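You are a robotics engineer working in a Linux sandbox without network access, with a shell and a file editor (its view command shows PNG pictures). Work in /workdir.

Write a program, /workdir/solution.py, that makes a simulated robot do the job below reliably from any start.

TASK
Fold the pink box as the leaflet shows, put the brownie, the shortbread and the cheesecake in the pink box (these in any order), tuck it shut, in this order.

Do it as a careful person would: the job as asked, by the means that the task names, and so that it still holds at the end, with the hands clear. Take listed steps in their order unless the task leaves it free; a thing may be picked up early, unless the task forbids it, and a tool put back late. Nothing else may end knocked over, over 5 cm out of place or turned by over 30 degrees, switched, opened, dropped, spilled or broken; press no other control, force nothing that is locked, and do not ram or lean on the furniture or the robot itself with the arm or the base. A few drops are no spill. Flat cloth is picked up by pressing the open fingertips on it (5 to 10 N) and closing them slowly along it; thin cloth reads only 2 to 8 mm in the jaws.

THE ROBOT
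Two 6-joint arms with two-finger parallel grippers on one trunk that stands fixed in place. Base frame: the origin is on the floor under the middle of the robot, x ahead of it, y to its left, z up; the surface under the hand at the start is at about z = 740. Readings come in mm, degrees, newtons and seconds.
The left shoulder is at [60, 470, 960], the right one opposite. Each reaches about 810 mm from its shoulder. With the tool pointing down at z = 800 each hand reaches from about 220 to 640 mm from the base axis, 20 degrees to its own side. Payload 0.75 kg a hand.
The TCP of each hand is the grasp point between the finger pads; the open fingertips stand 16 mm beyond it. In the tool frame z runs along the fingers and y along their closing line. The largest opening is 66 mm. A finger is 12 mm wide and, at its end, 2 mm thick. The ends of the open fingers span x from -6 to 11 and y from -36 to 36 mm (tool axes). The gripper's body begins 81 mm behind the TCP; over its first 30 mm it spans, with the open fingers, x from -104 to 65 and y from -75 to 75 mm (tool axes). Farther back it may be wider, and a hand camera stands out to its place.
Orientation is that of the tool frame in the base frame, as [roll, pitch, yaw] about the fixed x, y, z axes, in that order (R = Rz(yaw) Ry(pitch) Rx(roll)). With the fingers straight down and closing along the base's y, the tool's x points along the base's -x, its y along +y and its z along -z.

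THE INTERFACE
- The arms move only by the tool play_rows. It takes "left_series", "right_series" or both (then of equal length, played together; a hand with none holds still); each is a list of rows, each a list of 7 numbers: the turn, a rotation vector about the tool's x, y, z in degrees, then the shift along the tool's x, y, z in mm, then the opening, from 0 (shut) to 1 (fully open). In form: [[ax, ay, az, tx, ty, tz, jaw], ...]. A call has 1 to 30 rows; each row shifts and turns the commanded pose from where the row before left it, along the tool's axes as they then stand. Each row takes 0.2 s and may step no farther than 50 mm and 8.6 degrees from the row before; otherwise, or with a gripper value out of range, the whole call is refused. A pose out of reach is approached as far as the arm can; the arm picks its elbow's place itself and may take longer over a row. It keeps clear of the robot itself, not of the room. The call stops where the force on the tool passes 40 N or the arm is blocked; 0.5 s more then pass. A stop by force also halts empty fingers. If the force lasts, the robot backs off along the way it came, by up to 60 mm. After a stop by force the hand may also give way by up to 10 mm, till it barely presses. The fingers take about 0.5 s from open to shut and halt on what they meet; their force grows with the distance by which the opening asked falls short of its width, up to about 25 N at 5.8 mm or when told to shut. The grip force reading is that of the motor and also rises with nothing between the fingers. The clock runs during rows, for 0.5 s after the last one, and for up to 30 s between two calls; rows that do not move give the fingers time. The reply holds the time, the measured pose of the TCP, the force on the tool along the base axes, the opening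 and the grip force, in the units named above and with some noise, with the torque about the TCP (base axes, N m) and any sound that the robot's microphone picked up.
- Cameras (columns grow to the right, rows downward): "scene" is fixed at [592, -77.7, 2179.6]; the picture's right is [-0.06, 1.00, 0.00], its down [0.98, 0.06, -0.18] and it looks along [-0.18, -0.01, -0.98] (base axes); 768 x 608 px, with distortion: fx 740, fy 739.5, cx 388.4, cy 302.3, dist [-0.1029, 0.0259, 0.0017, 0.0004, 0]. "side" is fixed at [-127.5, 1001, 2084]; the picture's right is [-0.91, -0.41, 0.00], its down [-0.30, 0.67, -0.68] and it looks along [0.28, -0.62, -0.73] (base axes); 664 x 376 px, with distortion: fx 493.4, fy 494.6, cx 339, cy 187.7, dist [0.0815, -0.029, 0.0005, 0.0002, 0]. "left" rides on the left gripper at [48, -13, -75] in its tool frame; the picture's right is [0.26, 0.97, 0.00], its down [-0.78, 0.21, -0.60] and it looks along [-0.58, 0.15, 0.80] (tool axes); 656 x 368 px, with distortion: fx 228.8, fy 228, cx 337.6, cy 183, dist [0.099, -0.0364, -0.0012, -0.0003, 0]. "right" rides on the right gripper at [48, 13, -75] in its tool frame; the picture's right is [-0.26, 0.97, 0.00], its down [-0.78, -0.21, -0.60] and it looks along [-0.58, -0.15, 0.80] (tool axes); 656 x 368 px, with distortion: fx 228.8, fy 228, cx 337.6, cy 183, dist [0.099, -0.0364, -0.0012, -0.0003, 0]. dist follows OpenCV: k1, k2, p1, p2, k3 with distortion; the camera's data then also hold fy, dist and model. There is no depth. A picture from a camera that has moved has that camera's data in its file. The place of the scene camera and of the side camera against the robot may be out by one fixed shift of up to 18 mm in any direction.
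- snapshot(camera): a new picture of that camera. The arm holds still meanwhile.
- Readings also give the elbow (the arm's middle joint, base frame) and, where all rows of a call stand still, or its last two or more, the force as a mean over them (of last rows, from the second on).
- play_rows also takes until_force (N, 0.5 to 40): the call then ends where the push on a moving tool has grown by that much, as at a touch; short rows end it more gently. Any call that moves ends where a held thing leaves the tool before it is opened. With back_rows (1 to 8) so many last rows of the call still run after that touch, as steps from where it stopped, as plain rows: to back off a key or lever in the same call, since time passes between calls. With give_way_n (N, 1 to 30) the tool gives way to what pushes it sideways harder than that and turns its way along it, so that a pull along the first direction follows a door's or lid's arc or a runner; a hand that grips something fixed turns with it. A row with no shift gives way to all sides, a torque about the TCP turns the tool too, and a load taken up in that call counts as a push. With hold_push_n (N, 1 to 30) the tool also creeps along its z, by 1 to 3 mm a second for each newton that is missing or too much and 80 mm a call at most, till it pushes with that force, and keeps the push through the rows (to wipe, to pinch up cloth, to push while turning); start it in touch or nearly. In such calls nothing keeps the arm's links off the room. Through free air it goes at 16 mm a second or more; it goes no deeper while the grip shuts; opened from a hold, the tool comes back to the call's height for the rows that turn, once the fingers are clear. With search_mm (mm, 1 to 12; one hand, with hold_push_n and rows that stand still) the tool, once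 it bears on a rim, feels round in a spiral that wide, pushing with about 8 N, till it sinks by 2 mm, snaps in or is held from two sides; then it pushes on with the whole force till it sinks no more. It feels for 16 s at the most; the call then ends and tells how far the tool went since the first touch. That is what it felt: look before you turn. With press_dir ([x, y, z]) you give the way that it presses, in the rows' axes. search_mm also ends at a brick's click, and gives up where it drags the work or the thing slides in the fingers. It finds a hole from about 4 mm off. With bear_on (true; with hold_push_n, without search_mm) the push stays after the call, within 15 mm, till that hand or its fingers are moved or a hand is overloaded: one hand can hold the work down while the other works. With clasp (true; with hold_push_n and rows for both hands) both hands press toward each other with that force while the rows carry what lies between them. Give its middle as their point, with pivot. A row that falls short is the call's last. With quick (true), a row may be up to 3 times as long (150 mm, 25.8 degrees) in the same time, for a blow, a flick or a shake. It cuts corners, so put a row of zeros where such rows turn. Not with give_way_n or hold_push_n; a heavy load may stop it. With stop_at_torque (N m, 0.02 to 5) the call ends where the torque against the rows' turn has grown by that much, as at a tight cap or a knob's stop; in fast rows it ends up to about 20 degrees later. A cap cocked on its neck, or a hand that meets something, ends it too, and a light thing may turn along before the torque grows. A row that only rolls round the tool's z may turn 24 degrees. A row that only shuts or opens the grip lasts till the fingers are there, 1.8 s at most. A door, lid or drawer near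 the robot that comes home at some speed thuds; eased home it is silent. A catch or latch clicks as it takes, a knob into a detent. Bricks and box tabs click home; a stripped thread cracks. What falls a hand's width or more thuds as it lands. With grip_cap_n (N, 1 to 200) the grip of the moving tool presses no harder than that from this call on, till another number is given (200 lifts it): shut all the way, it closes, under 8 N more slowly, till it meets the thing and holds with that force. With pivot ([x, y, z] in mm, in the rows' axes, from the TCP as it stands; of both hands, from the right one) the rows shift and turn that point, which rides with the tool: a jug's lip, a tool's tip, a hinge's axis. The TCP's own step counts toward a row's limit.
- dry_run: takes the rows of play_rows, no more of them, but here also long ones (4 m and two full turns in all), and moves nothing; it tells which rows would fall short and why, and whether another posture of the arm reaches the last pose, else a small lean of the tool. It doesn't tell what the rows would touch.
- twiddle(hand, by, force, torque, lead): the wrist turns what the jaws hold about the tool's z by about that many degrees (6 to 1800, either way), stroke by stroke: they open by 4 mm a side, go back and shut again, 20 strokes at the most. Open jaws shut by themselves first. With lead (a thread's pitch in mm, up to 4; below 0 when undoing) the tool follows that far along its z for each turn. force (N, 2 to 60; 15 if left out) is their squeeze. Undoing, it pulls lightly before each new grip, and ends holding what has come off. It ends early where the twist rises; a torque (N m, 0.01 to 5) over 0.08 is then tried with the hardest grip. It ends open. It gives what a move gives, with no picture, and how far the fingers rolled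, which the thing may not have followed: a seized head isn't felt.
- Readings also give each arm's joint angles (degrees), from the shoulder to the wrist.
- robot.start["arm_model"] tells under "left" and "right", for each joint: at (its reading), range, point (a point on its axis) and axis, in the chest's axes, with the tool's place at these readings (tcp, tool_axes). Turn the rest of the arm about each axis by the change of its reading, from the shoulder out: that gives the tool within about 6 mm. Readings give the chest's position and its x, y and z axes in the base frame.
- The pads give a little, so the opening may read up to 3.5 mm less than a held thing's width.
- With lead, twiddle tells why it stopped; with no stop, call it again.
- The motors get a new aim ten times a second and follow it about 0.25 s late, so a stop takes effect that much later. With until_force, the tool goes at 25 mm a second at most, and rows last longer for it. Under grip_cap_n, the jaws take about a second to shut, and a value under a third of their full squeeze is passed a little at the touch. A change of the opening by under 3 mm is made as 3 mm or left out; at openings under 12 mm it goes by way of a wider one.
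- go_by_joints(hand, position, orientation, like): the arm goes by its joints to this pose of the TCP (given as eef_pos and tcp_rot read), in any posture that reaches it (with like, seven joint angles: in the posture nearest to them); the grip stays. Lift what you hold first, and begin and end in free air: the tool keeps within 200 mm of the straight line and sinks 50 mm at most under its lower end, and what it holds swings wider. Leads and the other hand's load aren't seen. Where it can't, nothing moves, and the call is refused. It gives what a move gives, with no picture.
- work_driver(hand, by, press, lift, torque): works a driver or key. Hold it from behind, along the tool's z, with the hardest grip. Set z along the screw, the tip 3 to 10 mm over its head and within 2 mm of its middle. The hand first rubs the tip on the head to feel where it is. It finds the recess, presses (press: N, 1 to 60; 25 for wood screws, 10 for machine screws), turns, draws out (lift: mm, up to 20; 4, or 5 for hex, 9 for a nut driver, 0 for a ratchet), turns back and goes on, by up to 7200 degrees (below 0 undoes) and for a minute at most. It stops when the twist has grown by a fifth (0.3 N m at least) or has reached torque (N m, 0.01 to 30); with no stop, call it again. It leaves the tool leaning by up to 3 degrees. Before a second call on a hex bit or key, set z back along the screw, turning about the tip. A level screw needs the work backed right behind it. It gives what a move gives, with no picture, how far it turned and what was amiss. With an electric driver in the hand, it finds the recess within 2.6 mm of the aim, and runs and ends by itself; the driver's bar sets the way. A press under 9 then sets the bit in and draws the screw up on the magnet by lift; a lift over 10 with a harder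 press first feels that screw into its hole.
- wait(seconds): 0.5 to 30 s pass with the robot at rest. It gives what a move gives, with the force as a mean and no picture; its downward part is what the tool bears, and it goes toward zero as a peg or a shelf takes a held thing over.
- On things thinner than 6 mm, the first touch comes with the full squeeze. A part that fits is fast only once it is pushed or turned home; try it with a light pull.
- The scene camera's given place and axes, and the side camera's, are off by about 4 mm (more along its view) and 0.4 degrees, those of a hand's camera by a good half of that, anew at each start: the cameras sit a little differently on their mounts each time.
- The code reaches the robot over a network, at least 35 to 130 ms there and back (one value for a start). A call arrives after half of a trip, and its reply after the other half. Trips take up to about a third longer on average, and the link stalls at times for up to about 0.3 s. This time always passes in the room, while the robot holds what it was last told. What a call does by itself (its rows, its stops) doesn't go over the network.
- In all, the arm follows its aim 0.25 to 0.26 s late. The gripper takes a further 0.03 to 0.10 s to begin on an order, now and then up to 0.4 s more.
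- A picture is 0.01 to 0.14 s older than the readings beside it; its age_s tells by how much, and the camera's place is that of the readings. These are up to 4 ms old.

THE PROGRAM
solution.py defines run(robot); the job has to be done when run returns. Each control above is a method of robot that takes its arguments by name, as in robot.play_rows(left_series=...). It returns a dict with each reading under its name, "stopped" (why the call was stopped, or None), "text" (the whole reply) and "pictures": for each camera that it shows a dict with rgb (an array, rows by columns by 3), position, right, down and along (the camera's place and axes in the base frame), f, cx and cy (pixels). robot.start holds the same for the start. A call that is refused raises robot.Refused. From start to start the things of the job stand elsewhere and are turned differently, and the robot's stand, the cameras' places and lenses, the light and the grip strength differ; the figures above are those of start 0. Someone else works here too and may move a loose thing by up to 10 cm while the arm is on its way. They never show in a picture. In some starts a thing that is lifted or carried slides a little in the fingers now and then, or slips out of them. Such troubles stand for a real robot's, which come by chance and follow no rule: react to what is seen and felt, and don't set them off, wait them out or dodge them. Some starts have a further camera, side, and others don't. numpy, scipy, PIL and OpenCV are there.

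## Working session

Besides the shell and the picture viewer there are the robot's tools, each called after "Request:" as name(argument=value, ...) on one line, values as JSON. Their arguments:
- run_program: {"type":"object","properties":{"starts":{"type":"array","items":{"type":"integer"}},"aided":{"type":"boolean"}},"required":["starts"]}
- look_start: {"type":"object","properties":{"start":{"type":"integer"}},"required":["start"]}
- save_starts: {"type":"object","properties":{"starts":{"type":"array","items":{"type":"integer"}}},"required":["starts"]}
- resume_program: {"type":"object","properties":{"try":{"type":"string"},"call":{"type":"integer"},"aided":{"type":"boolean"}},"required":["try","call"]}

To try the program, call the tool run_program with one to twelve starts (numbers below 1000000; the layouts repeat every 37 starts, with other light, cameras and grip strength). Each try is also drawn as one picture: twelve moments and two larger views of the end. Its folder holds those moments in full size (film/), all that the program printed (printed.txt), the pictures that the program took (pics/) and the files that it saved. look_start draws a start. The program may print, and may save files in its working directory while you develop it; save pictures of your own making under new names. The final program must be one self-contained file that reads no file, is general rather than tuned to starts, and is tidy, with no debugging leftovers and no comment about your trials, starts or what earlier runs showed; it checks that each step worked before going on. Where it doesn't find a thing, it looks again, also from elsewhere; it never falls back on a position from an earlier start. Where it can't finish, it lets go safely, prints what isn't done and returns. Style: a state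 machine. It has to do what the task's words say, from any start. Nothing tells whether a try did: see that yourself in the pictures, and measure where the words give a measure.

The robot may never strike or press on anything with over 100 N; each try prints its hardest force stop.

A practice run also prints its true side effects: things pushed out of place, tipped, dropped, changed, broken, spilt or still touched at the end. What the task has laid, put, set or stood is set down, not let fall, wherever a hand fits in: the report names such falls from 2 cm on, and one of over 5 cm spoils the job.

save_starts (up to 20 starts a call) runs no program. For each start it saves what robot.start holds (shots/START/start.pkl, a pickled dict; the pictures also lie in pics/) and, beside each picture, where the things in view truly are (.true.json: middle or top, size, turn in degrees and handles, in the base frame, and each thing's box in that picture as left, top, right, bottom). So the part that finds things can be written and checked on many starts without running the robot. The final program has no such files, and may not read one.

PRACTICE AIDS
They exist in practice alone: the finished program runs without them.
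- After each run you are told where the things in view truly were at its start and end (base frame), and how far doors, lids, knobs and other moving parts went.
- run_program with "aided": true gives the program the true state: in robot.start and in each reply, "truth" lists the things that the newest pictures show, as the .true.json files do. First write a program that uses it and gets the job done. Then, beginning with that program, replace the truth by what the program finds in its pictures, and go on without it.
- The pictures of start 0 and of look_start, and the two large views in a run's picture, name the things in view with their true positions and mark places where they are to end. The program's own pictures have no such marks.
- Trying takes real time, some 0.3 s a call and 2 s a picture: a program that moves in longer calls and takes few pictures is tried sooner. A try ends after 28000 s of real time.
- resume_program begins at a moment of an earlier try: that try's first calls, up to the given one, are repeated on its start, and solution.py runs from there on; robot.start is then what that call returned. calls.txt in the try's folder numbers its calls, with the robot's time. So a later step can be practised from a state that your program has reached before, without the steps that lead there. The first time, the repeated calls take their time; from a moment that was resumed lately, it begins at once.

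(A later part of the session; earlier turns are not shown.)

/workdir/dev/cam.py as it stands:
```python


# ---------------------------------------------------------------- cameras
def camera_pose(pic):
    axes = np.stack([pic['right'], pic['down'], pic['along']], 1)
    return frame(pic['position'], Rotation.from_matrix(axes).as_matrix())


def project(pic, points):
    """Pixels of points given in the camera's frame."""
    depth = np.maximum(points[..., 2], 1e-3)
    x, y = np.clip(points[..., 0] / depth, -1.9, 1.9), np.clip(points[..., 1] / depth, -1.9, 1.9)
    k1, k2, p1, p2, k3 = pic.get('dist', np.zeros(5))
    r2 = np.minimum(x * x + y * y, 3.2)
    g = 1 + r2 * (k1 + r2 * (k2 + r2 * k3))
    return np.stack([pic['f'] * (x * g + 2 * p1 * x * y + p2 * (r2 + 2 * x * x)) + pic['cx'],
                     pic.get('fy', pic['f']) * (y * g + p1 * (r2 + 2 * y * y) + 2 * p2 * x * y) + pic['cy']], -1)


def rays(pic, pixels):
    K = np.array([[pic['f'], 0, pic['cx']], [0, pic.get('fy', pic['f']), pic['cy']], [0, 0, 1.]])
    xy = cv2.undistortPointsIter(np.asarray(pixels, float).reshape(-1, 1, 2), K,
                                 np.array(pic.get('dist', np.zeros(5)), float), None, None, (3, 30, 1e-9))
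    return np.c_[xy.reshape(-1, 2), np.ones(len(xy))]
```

```bash
cd /workdir; ls; ls dev; wc -l dev/*.py; cat dev/mk.sh
```

```text
__pycache__
dev
pics
runs
shots
solution.py
start0
a1.py
a2.py
a3.py
a4.py
base.py
box.py
cam.py
coll.py
devtools.py
dq.py
dr.py
dy.py
e1.py
e10.py
e2.py
e3.py
e4.py
e5.py
e6.py
e7.py
e8.py
e9.py
f1.py
f10.py
f11.py
f12.py
f13.py
f14.py
f15.py
f16.py
f17.py
f18.py
f19.py
f2.py
f3.py
f4.py
f5.py
f6.py
f7.py
f8.py
f9.py
flat.py
geo.py
kin.py
kinlib.py
lib0.py
med.py
mk.sh
mock.py
mont.py
opt.py
rect.py
rig.py
s1.py
s2.py
s3.py
s4.py
s5.py
s6.py
s7.py
s8.py
top.py
vis0.py
xf.py
xp.py
    12 dev/a1.py
    37 dev/a2.py
    15 dev/a3.py
    15 dev/a4.py
   167 dev/base.py
    67 dev/box.py
    24 dev/cam.py
    31 dev/coll.py
    40 dev/devtools.py
    10 dev/dq.py
    12 dev/dr.py
     9 dev/dy.py
    16 dev/e1.py
    19 dev/e10.py
    18 dev/e2.py
    21 dev/e3.py
    31 dev/e4.py
    20 dev/e5.py
    25 dev/e6.py
    30 dev/e7.py
    30 dev/e8.py
    20 dev/e9.py
    14 dev/f1.py
    11 dev/f10.py
    18 dev/f11.py
    12 dev/f12.py
    10 dev/f13.py
    11 dev/f14.py
    10 dev/f15.py
    17 dev/f16.py
    12 dev/f17.py
    17 dev/f18.py
    15 dev/f19.py
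     8 dev/f2.py
    15 dev/f3.py
     8 dev/f4.py
     8 dev/f5.py
     9 dev/f6.py
     9 dev/f7.py
     7 dev/f8.py
    14 dev/f9.py
    70 dev/flat.py
    26 dev/geo.py
    12 dev/kin.py
    18 dev/kinlib.py
    64 dev/lib0.py
    33 dev/med.py
    33 dev/mock.py
    14 dev/mont.py
    43 dev/opt.py
    17 dev/rect.py
   131 dev/rig.py
    39 dev/s1.py
    35 dev/s2.py
    23 dev/s3.py
    18 dev/s4.py
    31 dev/s5.py
    13 dev/s6.py
    16 dev/s7.py
    16 dev/s8.py
    17 dev/top.py
    72 dev/vis0.py
   324 dev/xf.py
    14 dev/xp.py
  1973 total
#!/bin/bash
cd /workdir/dev; cat base.py cam.py rig.py box.py flat.py devtools.py "$@" > ../solution.py; python3 -m py_compile ../solution.py
```

```bash
cd /workdir/dev; cat base.py cam.py rig.py box.py
```

```text
import re

import numpy as np
import cv2
from scipy.optimize import least_squares
from scipy.spatial.transform import Rotation

# ---------------------------------------------------------------- geometry
inv = np.linalg.inv
norm = np.linalg.norm
HANDS = ('left', 'right')
X, Y, Z = np.eye(3)


def rotm(degrees):
    return Rotation.from_rotvec(np.radians(degrees)).as_matrix()


def rotvec(R):
    return np.degrees(Rotation.from_matrix(R).as_rotvec())


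def cos(a):
    return np.cos(np.radians(a))


def sin(a):
    return np.sin(np.radians(a))


def heading(v):
    return np.degrees(np.arctan2(v[1], v[0]))


def wrap(a, period=360.):
    return (a + period / 2) % period - period / 2


def Ry(a):
    c, s = cos(a), sin(a)
    return np.array([[c, 0, s], [0, 1, 0], [-s, 0, c]])


def Rz(a):
    c, s = cos(a), sin(a)
    return np.array([[c, -s, 0], [s, c, 0], [0, 0, 1]])


def frame(p=(0, 0, 0), R=np.eye(3)):
    T = np.eye(4)
    T[:3, :3], T[:3, 3] = R, p
    return T


def apply(T, points):
    return np.asarray(points, float) @ T[:3, :3].T + T[:3, 3]


def twist(x):
    return frame(x[:3], rotm(x[3:]))


def untwist(T):
    return np.r_[T[:3, 3], rotvec(T[:3, :3])]


def shifted(T, d):
    return frame(d) @ T


def between(A, B, t):
    return frame(A[:3, 3] + t * (B[:3, 3] - A[:3, 3]), A[:3, :3] @ rotm(t * rotvec(A[:3, :3].T @ B[:3, :3])))


def tool(p, jaw_heading, lean_heading=0., lean=0.):
    """Fingertip pose at p. The hand camera looks toward jaw_heading (the jaws close across that),
    and the fingers point `lean` degrees off straight down, toward lean_heading."""
    R = Rz(lean_heading) @ Ry(-lean) @ Rz(jaw_heading - lean_heading) @ np.diag([-1., 1, -1])
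    return frame(p, R)


# ---------------------------------------------------------------- arms
TIP = 16.                                   # fingertips beyond the TCP
UPPER, FORE, WRIST = np.array([59.5, 0, 300.]), 300., 199.7 + TIP
Q_MIN = np.array([-175., -104, 2, -175, -105, -175])
Q_MAX = np.array([175., 70, 178, 175, 126, 175])
FRICTION = np.array([.22, .6, .48, .2, .2, .2])      # dead band of each joint, degrees
STIFFNESS = np.array([90., 280, 240, 55, 100, 20])      # N m / rad
MAX_JAW = 66.


class Arm:
    """Kinematics of one arm, with the offsets between its motors' readings and its true joints."""

    def __init__(self, name):
        self.name = name
        self.side = 1. if name == 'right' else -1.
        self.shoulder = np.array([60., -470 * self.side, 960.])
        self.offset = np.zeros(6)
        self.mount = None                   # camera in the fingertip frame
        self.given_mount = None
        self.aim = None                     # pose last commanded, in the motors' terms
        self.goal = None                    # true pose last wanted
        self.lead = np.zeros(6)             # how far the aim runs ahead, against friction
        self.bias = np.zeros(6)
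        self.jaw = 1.
        self.push = np.zeros(3)             # force that the fingertips are to press with
        self.q = None

    def fk(self, q):
        turn = Rz(self.side * q[0])
        fore = turn @ Ry(q[1] + q[2])
        R = fore @ Rz(self.side * q[3]) @ Ry(q[4]) @ Rz(self.side * q[5])
        return frame(self.shoulder + turn @ Ry(q[1]) @ UPPER + FORE * fore[:, 2] + WRIST * R[:, 2], R)

    def ik(self, T):
        w = T[:3, 3] - WRIST * T[:3, 2] - self.shoulder
        r, upper = np.hypot(w[0], w[1]), norm(UPPER)
        c = (w @ w - upper ** 2 - FORE ** 2) / (2 * upper * FORE)
        if abs(c) > 1:
            return None
        bend, crank = np.arccos(c), np.arctan2(UPPER[0], UPPER[2])
        lift = np.arctan2(r, w[2]) - np.arctan2(FORE * np.sin(bend), upper + FORE * np.cos(bend))
        q1, q2, q3 = heading(w), np.degrees(lift - crank), np.degrees(bend + crank)
        W = (Rz(q1) @ Ry(q2 + q3)).T @ T[:3, :3]
        q5 = np.degrees(np.arccos(np.clip(W[2, 2], -1, 1)))
        return np.array([self.side * q1, q2, q3, self.side * heading(W[:2, 2]), q5,
                         self.side * heading([-W[2, 0], W[2, 1]])])

    def jacobian(self, q):
        """Fingertip millimetres per joint degree."""
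        p = self.fk(q)[:3, 3]
        return np.stack([(self.fk(q + .01 * e)[:3, 3] - p) / .01 for e in np.eye(6)], 1)

    def wind_up(self, q, force):
        """Degrees by which the joints' aims must run ahead to press with this force."""
        if not np.any(force):
            return np.zeros(6)
        return np.degrees(np.degrees(self.jacobian(q).T @ force) / 1000 / STIFFNESS)

    def force_of(self, q, ahead):
        """Force that the motors add at the fingertips where their aims run this far ahead."""
        R = self.fk(q)[:3, :3]
        turns = np.stack([rotvec(self.fk(q + .01 * e)[:3, :3] @ R.T) / .01 for e in np.eye(6)], 1)
        J = np.vstack([np.degrees(self.jacobian(q)) / 1000, turns])
        return np.linalg.solve(J.T, STIFFNESS * np.radians(ahead))[:3]

    def room(self, T):
        """Degrees to the nearest joint limit or singular posture; negative where T is out of reach."""
        q = self.ik(T)
        if q is None:
            return -99.
        q = q - self.offset
        return min((q - Q_MIN).min(), (Q_MAX - q).min(), (q[2] - 20) / 2, (q[4] - 8) / 2, 130 - abs(q[3]))

    def read(self, reply):
        R = Rotation.from_euler('xyz', reply[self.name + '_tcp_rot'], degrees=True).as_matrix()
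        self.reading = frame(reply[self.name + '_eef_pos'], R) @ frame((0, 0, TIP))
        q = self.ik(self.reading)
        self.q = np.delete(np.array(reply[self.name + '_joint angles'], float), 2) if q is None else q
        self.width = reply[self.name + '_grip_width']
        self.force = np.array(reply[self.name + '_force'], float)
        self.torque = np.array(reply[self.name + '_ft_torque'], float)

    @property
    def pose(self):
        return self.fk(self.q + self.offset)


# ---------------------------------------------------------------- cameras
def camera_pose(pic):
    axes = np.stack([pic['right'], pic['down'], pic['along']], 1)
    return frame(pic['position'], Rotation.from_matrix(axes).as_matrix())


def project(pic, points):
    """Pixels of points given in the camera's frame."""
    depth = np.maximum(points[..., 2], 1e-3)
    x, y = np.clip(points[..., 0] / depth, -1.9, 1.9), np.clip(points[..., 1] / depth, -1.9, 1.9)
    k1, k2, p1, p2, k3 = pic.get('dist', np.zeros(5))
    r2 = np.minimum(x * x + y * y, 3.2)
    g = 1 + r2 * (k1 + r2 * (k2 + r2 * k3))
    return np.stack([pic['f'] * (x * g + 2 * p1 * x * y + p2 * (r2 + 2 * x * x)) + pic['cx'],
                     pic.get('fy', pic['f']) * (y * g + p1 * (r2 + 2 * y * y) + 2 * p2 * x * y) + pic['cy']], -1)


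def rays(pic, pixels):
    K = np.array([[pic['f'], 0, pic['cx']], [0, pic.get('fy', pic['f']), pic['cy']], [0, 0, 1.]])
    xy = cv2.undistortPointsIter(np.asarray(pixels, float).reshape(-1, 1, 2), K,
                                 np.array(pic.get('dist', np.zeros(5)), float), None, None, (3, 30, 1e-9))
    return np.c_[xy.reshape(-1, 2), np.ones(len(xy))]


class Trouble(Exception):
    """A step could not be done."""


class Rig:
    """Moves both arms through true fingertip poses, and takes pictures."""

    def __init__(self, robot):
        self.robot = robot
        self.arms = {name: Arm(name) for name in HANDS}
        self.left, self.right = self.arms['left'], self.arms['right']
        self.take(robot.start)
        for arm in self.arms.values():
            arm.aim, arm.goal, arm.jaw = arm.reading, arm.pose, min(1., arm.width / MAX_JAW)
            if arm.name in robot.start.get('pictures', {}):
                arm.mount = arm.given_mount = inv(arm.reading) @ camera_pose(robot.start['pictures'][arm.name])

    def take(self, reply):
        self.reply = reply
        for arm in self.arms.values():
            arm.read(reply)

    def picture(self, camera):
        return self.robot.snapshot(camera=camera)['pictures'][camera]

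    @staticmethod
    def sampled(arm, way, step, turn):
        """The way cut into short steps. Its points are poses, or (pose, opening) or (pose, opening, force)."""
        A, jaw_a, push_a, out = arm.goal, arm.jaw, arm.push, []
        for point in way:
            B, jaw_b, push_b = ((point if isinstance(point, tuple) else (point,)) + (None, None))[:3]
            jaw_b = jaw_a if jaw_b is None else jaw_b
            push_b = np.zeros(3) if push_b is None else np.asarray(push_b, float)
            tcp = frame((0, 0, -TIP))
            far = max(norm((B - A)[:3, 3]), norm(((B - A) @ tcp)[:3, 3]), norm(push_b - push_a))
            n = int(max(1, np.ceil(far / step - 1e-6), np.ceil(norm(rotvec(A[:3, :3].T @ B[:3, :3])) / turn - 1e-6)))
            out += [(between(A, B, t), jaw_a + (jaw_b - jaw_a) * t, push_a + (push_b - push_a) * t)
                    for t in np.arange(1, n + 1) / n]
            A, jaw_a, push_a = B, jaw_b, push_b
        return out

    @staticmethod
    def aims(arm, path):
        """Motor aims for the path: each joint's aim leads by its dead band in the way it moves."""
        q_was, lead, out = arm.ik(arm.goal), arm.lead, []
        for T, jaw, push in path:
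            q = arm.ik(T)
            if q is None or (q - arm.offset > Q_MAX - 1).any() or (q - arm.offset < Q_MIN + 1).any():
                raise Trouble('the %s arm cannot reach %s' % (arm.name, np.round(T[:3, 3])))
            lead = np.clip(lead + 4 * (q - q_was), -FRICTION, FRICTION)
            firm = np.clip((-push[2] - 8) / 10, 0, 1)
            force = push - firm * arm.force_of(q, lead)[2] * Z if firm else push
            out.append((arm.fk(q - arm.offset + arm.bias + lead + arm.wind_up(q, force)), jaw, T, lead, push))
            q_was = q
        return out

    def play(self, plans, **options):
        """Sends the aims as rows. False if a call was stopped by force."""
        count = max(len(plan) for plan in plans.values())
        todo = [{arm: plan[min(i, len(plan) - 1)] for arm, plan in plans.items()} for i in range(count)]
        while todo:
            series, reached = {arm.name + '_series': [] for arm in plans}, []
            while len(reached) < 30 and len(todo) > (reached[-1] if reached else 0):
                i = reached[-1] if reached else 0
                size = max(np.max(norm(self.row(arm.aim, todo[i][arm][0], 0)[:6].reshape(2, 3), axis=1) / (8.4, 48))
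                           for arm in plans)
                n = max(1, int(np.ceil(size)))
                for arm in plans:
                    aim, arm.jaw, arm.goal, arm.lead, arm.push = todo[i][arm]
                    aim = between(arm.aim, aim, 1 / n)
                    series[arm.name + '_series'].append(self.row(arm.aim, aim, arm.jaw).tolist())
                    arm.aim = aim
                reached.append(i + (n == 1))
            self.take(self.robot.play_rows(**series, **options))
            stopped = self.reply['stopped']
            if stopped and 'left the tool' in stopped and not options.get('laden'):
                row = re.search(r'row (\d+)', stopped)
                for arm in plans:
                    arm.aim = arm.reading
                todo = todo[min(reached[int(row.group(1)) - 1] if row else reached[-1], len(todo) - 1):]
            elif stopped or 'out of reach' in self.reply['text']:
                self.lost(plans)
                return False
            else:
                todo = todo[reached[-1]:]
        return True

    def lost(self, arms):
        print('   STOP', self.reply['stopped'], [l for l in self.reply['text'].split('\n') if 'reach' in l])
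        for arm in arms:
            arm.aim, arm.goal, arm.lead, arm.push = arm.reading, arm.pose, np.zeros(6), np.zeros(3)

    @staticmethod
    def row(A, B, jaw):
        tcp = frame((0, 0, -TIP))
        D = inv(A @ tcp) @ B @ tcp
        return np.r_[rotvec(D[:3, :3]), D[:3, 3], np.clip(jaw, 0, 1)]

    def move(self, ways, step=32., turn=7., rest=0, **options):
        """Each arm follows its way; `step` and `turn` are the most per row."""
        plans = {}
        for arm, way in ways.items():
            path = self.sampled(arm, way, step, turn)
            plans[arm] = self.aims(arm, path + path[-1:] * rest)
        return self.play(plans, **options)

    def travel(self, ways, **options):
        """A move that ends in free air; what it misses its goal by corrects the later aims."""
        done = self.move(ways, **options)
        if done:
            for arm in ways:
                arm.bias = arm.bias + .5 * np.clip(arm.ik(arm.goal) - arm.offset - arm.q, -1.5, 1.5)
        return done

    def settle(self, *arms, within=1., tries=3):
        """Takes up what is left between goal and true pose, in free air."""
        for _ in range(tries):
            plans = {}
            for arm in arms:
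                if norm((arm.goal - arm.pose)[:3, 3]) > within:
                    wanted = arm.ik(arm.goal) - arm.offset
                    miss = wanted - arm.q
                    same = (miss * arm.lead > 0) & (abs(arm.lead) > .8 * FRICTION)
                    lead = np.where(abs(miss) > .07, np.sign(miss) * FRICTION * .85, arm.lead * .7)
                    arm.bias = arm.bias + np.where(same, .6, .25) * np.clip(miss, -1, 1)
                    plans[arm] = [(arm.fk(wanted + arm.bias + lead), arm.jaw, arm.goal, lead, arm.push)] * 2
            if not plans:
                return
            self.play(plans)


# ---------------------------------------------------------------- the box
# Box frame: origin under the middle of the base, u (x) toward the front wall, v (y) across, z up.
TABLE = 740.
CARD = 3.


def mirrored(half):
    return half + [(u, -v) for u, v in half[::-1]]


class Panel:
    """A flat piece of the blank. It turns up about a crease through `pivot`, from which it lies toward `out`."""

    def __init__(self, parent, pivot, out, outline):
        self.parent, self.pivot, self.out = parent, np.r_[pivot, CARD / 2], np.r_[out, 0.]
        self.outline = np.array(outline, float)
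        if cv2.contourArea(self.outline.astype(np.float32), True) < 0:
            self.outline = self.outline[::-1]

    def hinge(self, angle):
        return frame(self.pivot) @ frame(R=rotm(angle * np.cross(self.out, Z))) @ frame(-self.pivot)


def blank():
    panels = {
        'base': Panel(None, (0, 0), (0, 0), mirrored([(96.6, 91.5), (-96.6, 91.5)])),
        'front': Panel('base', (96.6, 0), (1, 0), mirrored([(147.7, 92), (96.6, 92)])),
        'rim': Panel('front', (147.7, 0), (1, 0), mirrored([(154.4, 88.5), (147.7, 88.5)])),
        'inner': Panel('rim', (154.4, 0), (1, 0), mirrored([(203.3, 32.5), (206.3, 34.5), (206.3, 66), (203.3, 68),
                                                            (203.3, 86), (154.4, 88.5)])),
        'back': Panel('base', (-96.6, 0), (-1, 0), mirrored([(-96.6, 92), (-147.7, 92)])),
        'lid': Panel('back', (-147.7, 0), (-1, 0), mirrored([(-147.7, 87.2), (-331, 87.2)])),
        'flap': Panel('lid', (-331, 0), (-1, 0), mirrored([(-331, 83), (-374.5, 70.5)]))}
    for name, s in (('far', -1), ('near', 1)):
        panels[name + ' side'] = Panel('base', (0, 91.5 * s), (0, s), np.array(
            [(93.2, 91.5), (93.2, 142.7), (-93.2, 142.7), (-93.2, 91.5)]) * (1, s))
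        panels[name + ' wing'] = Panel('lid', (0, 87.2 * s), (0, s), np.array(
            [(-155, 87.2), (-156, 95), (-162, 105), (-178, 118), (-202, 130.5), (-308, 130.5), (-325, 87.2)]) * (1, s))
        for end, t in (('front', 1), ('back', -1)):
            panels['%s %s ear' % (name, end)] = Panel(name + ' side', (93.2 * t, 0), (t, 0), np.array(
                [(93.2, 94.5), (152.3, 94.5), (152.3, 131), (132.5, 141), (93.2, 141)]) * (t, s))
    return panels


PANELS = blank()


def unfolded(angles):
    """Where each panel lies in the box frame, for these crease angles."""
    poses = {}
    for name, panel in PANELS.items():
        poses[name] = poses[panel.parent] @ panel.hinge(angles.get(name, 0.)) if panel.parent else np.eye(4)
    return poses


# ---------------------------------------------------------------- hand poses at the box
CHISEL = (-2., 10.3)                        # a fingertip's edge, along the tool's x


def hand(p, looks, lean=0., roll=0., y=0.):
    """Pose with the lowest fingertip corner at p. The camera looks toward the heading `looks`; the fingers point
    `lean` degrees toward that heading and `roll` degrees to its left; the finger is `y` left of the middle."""
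    R = Rz(looks) @ rotm([roll, 0, 0]) @ Ry(-lean) @ np.diag([-1., 1, -1])
    x = np.interp(lean, (-4, 4), CHISEL)
    return frame(p, R) @ frame((-x, -y, 0))
```

```bash
cd /workdir/dev; cat flat.py devtools.py xp.py
```

```text
TABLE = 740.
HALF = [(203.3, 0), (203.3, 32.5), (206.3, 34.5), (206.3, 66), (203.3, 68), (203.3, 86), (154.4, 88.5), (147.7, 88.5), (147.7, 92), (96.6, 92), (96.6, 94.5), (152.5, 94.5), (152.5, 131), (133, 141), (93.2, 141), (93.2, 142.7), (-93.2, 142.7), (-93.2, 141), (-132, 141), (-152, 131), (-152, 94.5), (-96.6, 94.5), (-96.6, 92), (-147.7, 92), (-147.7, 87.2), (-155, 87.2), (-156, 95), (-162, 105), (-178, 118), (-202, 130.5), (-308, 130.5), (-325, 87.2), (-331, 87.2), (-331, 83), (-374.5, 70.5)]
OUT = np.array(HALF + [(u, -v) for u, v in HALF[:0:-1]])
SLOTS = [np.array([(88, s*33), (91.8, s*33), (91.8, s*68), (88, s*68)])[::-s] for s in (1, -1)]
def samples(polys, ds=3):
    P = []; N = []
    for poly in polys:
        for a, b in zip(poly, np.roll(poly, -1, 0)):
            L = np.linalg.norm(b-a)
            if L < 6: continue
            t = (b-a)/L
            for s in np.linspace(2, L-2, max(2, int(L/ds))): P.append(a+t*s); N.append([t[1], -t[0]])
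    return np.array(P), np.array(N)
def flat_fit(cam, T, radii=(30, 20, 12, 6, 4, 3, 3), dbg=None):
    f = cv2.GaussianBlur(cam['rgb'].astype(np.float32), (0, 0), 0.7)+2; bg = f[..., 2]/f[..., 1]; rg = f[..., 0]/f[..., 1]
    blue = f[..., 2]; H, W = blue.shape
    pink = ((bg > 0.85) & (rg > 1.13) & (blue > 50)).astype(np.float32)
    wood = ((bg < 0.72) & (rg > 1.2) & (f[..., 0] > 45)).astype(np.float32)
    P2, N2 = samples([OUT]+SLOTS); app = apply
    for rad in radii:
        c = inv(T)[:3, 3]
        z = np.where(((c[:2]-P2)*N2).sum(1) > 0, 0.3, 2.9)
        P = np.c_[P2, z]; N = np.c_[N2, 0*z]; Tn = np.c_[-N2[:, 1], N2[:, 0], 0*z]
        Pc = app(T, P); uv = project(cam, Pc)
        t = project(cam, app(T, P+Tn*.5))-uv; n = np.c_[t[:, 1], -t[:, 0]]; n /= np.linalg.norm(n, axis=1)[:, None]+1e-9
        n *= np.sign(((project(cam, app(T, P+N*.5))-uv)*n).sum(1))[:, None]
        ok = (Pc[:, 2] > 20) & (np.hypot(Pc[:, 0], Pc[:, 1]) < 1.6*Pc[:, 2]) & (uv[:, 0] > 4) & (uv[:, 0] < W-5) & (uv[:, 1] > 4) & (uv[:, 1] < H-5)
        P, uv, n = P[ok], uv[ok], n[ok]
        if len(P) < 20: return T, 0, 9, None
        s = np.arange(-rad-3, rad+3.1, .5)
        G = (uv[:, None]+s[None, :, None]*n[:, None]).astype(np.float32)
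        smp = lambda im: cv2.remap(im, G[..., 0], G[..., 1], cv2.INTER_LINEAR, borderMode=cv2.BORDER_CONSTANT)
        pk, wd, bl = smp(pink), smp(wood), smp(blue)
        sc = (bl[:, 5:-7]-bl[:, 7:-5])*(pk[:, :-12] > .5)*((wd[:, 12:] > .5) | (wd[:, 9:-3] > .5))
        sc = sc*(1-0.3*np.abs(s[6:-6])/rad)
        k = sc.argmax(1); i = np.arange(len(k)); good = (sc[i, k] > 8) & (k > 0) & (k < sc.shape[1]-1)
        gr = bl[:, 5:-7]-bl[:, 7:-5]; kk = np.clip(k, 1, sc.shape[1]-2)
        a, b, c = gr[i, kk-1], gr[i, kk], gr[i, kk+1]
        off = s[6:-6][k]+.5*np.clip(.5*(a-c)/np.minimum(a-2*b+c, -1e-3), -1, 1)
        P, n, tgt = P[good], n[good], (uv+off[:, None]*n)[good]
        if len(P) < 20: return T, 0, 9, None
        for it in range(4):
            res = lambda T: ((project(cam, app(T, P))-tgt)*n).sum(1)
            r0 = res(T)
            J = np.stack([(res(twist(e*.01)@T)-r0)/.01 for e in np.eye(6)], 1)
            w = 1/(1+(r0/max(.6, rad/4))**2)
            Hs = J.T@(J*w[:, None])
            T = twist(np.linalg.solve(Hs+np.diag([.02]*3+[.05]*3)*(rad*rad/4), -J.T@(w*r0)))@T
    r0 = res(T)
    return T, int((abs(r0) < 1).sum()), float(np.median(abs(r0))), Hs
def calibrate(rig, views, B0):
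    """views: (arm, q, box->camera, information)"""
    arms = list(rig.arms.values())
    prior = np.r_[np.tile(np.r_[1, .6, .6, 2, 2, 2.5, 2, 2, 2, .3, .3, .3], 2), 30, 30, 1., 5]
    W = [np.linalg.cholesky(inv(inv(H+1e-6*np.eye(6))*.7**2+np.diag([.4]*3+[.08]*3)**2)).T for _, _, _, H in views]
    def box(x): return frame(B0[:3, 3]+x[24:27], Rz(x[27])@B0[:3, :3])
    def errs(x):
        out = []
        for arm, q, T, _ in views:
            y = x[12*arms.index(arm):][:12]
            out.append(untwist(inv(arm.fk(q+y[:6])@arm.given_mount@twist(y[6:]))@box(x)@inv(T)))
        return out
    x = least_squares(lambda x: np.r_[np.concatenate([w@e for w, e in zip(W, errs(x*prior))]), x], np.zeros(28), loss='soft_l1', f_scale=2).x*prior
    for i, arm in enumerate(arms):
        q = arm.ik(arm.goal)-arm.offset
        arm.offset = x[12*i:12*i+6]; arm.mount = arm.given_mount@twist(x[12*i+6:12*i+12]); arm.goal = arm.fk(q+arm.offset)
        print(arm.name, 'offset', arm.offset.round(2).tolist(), 'mount', x[12*i+6:12*i+12].round(2).tolist())
    return box(x)


import pickle, os, time, sys
np.set_printoptions(precision=1, suppress=True, linewidth=220)
SHORT = {'back wall': 'BW', 'front wall': 'FW', 'wall top': 'WT', 'inner wall': 'IW', 'left side': 'LS', 'right side': 'RS', 'left back ear': 'lb', 'left front ear': 'lf', 'right back ear': 'rb', 'right front ear': 'rf', 'lid': 'LID', 'lid flap': 'FL', 'left lid wing': 'LW', 'right lid wing': 'RW'}
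class Spy:
    """Counts calls, keeps the newest truth, logs pictures."""
    def __init__(s, robot):
        s._r = robot; s.start = robot.start; s.Refused = robot.Refused; s.n = 0; s.truth = robot.start.get('truth'); s.log = []; s.rig = None; s.dyn = []
    def __getattr__(s, name):
        f = getattr(s._r, name)
        def call(**kw):
            r = f(**kw); s.n += 1
            if r.get('truth'): s.truth = r['truth']
            extra = [l for l in r['text'].split('\n') if l and not l.startswith(('time_s', 'left_', 'right_', 'chest', 'left joints allow', 'right joints allow', 'taken', 'stops so far'))]
            if extra: print('   !!', s.n, [e[:200] for e in extra])
            if name == 'snapshot' and s.rig is not None:
                s.log.append(dict(n=s.n, cam=kw['camera'], pic=r['pictures'][kw['camera']], truth=s.truth, arms={h: dict(q=a.q.copy(), pose=a.pose, mount=a.mount, offset=a.offset.copy(), width=a.width) for h, a in s.rig.arms.items()}))
            if s.rig is not None and name != 'snapshot':
                s.dyn.append(dict(n=s.n, t=r['time_s'], truth=s.truth, arms={h: dict(aim=a.aim, goal=a.goal, lead=a.lead, bias=a.bias, push=a.push, offset=a.offset, pos=r[h+'_eef_pos'], rot=r[h+'_tcp_rot'], F=r[h+'_force'], M=r[h+'_ft_torque'], w=r[h+'_grip_width']) for h, a in s.rig.arms.items()}))
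            return r
        return call
    def dump(s): pickle.dump(s.log, open('log.pkl', 'wb')); pickle.dump(s.dyn, open('dyn.pkl', 'wb'))
def true_box(truth):
    T = {t['name']: t for t in truth}
    P = np.array([T[n][k] for n in ('pink box back wall', 'pink box front wall') for k in ('pivot',) if n in T] + [T['pink box']['centre']])[:, :2]
    a = T['pink box']['yaw']-90
    if len(P) == 3: a = (a + a + wrap(heading(P[1]-P[0])-a))/2
    return frame([*T['pink box']['centre'][:2], 740], Rz(a))
def angles(truth):
    if not truth: return ''
    A = {SHORT[t['name'][9:]]: t['now'] for t in truth if 'now' in t}
    return ' '.join('%s=%.0f' % (k, A[k]) for k in SHORT.values() if k in A and abs(A[k]) > .5) + ' | ' + ' '.join('%s y%d t%s' % ([int(v) for v in t['centre']], t['yaw'], t['tilt']) for t in truth if t['name'] == 'pink box')
def checkpoint(name, spy, rig, extra=None):
    pickle.dump(dict(n=spy.n, arms={h: dict(a.__dict__) for h, a in rig.arms.items()}, extra=extra, truth=spy.truth), open(f'ck_{name}.pkl', 'wb'))
    print('CHECKPOINT', name, 'call', spy.n)
def restore(path, spy, rig):
    d = pickle.load(open(path, 'rb')); spy.n = d['n']
    for h, a in rig.arms.items(): a.__dict__.update(d['arms'][h])
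    return d['extra']
def begin(robot, ck):
    global rb, g, L, R, B
    rb = Spy(robot); g = Rig(rb); rb.rig = g; L, R = g.left, g.right
    B = restore('/workdir/runs/'+ck, rb, g)
    return rb
def bt(p, jh, lh=0., lean=0., at=(4, 0, 0)):
    return B @ tool(p, jh, lh, lean) @ frame(-np.array(at, float))
def where(a, at=(4, 0, 0)): return apply(inv(B) @ a.pose, at)
def rep(tag, a=None, at=(4, 0, 0)):
    print(rb.n, tag, '' if a is None else '%s want %s F %s w %.1f' % (where(a, at), apply(inv(B)@a.goal, at), B[:3, :3].T@a.force, a.width), angles(rb.truth))
def F(u, v, z): return B[:3, :3] @ np.array([u, v, z], float)
def ang(n='LS'):
    for t in rb.truth:
        if 'now' in t and SHORT[t['name'][9:]] == n: return t['now']
```

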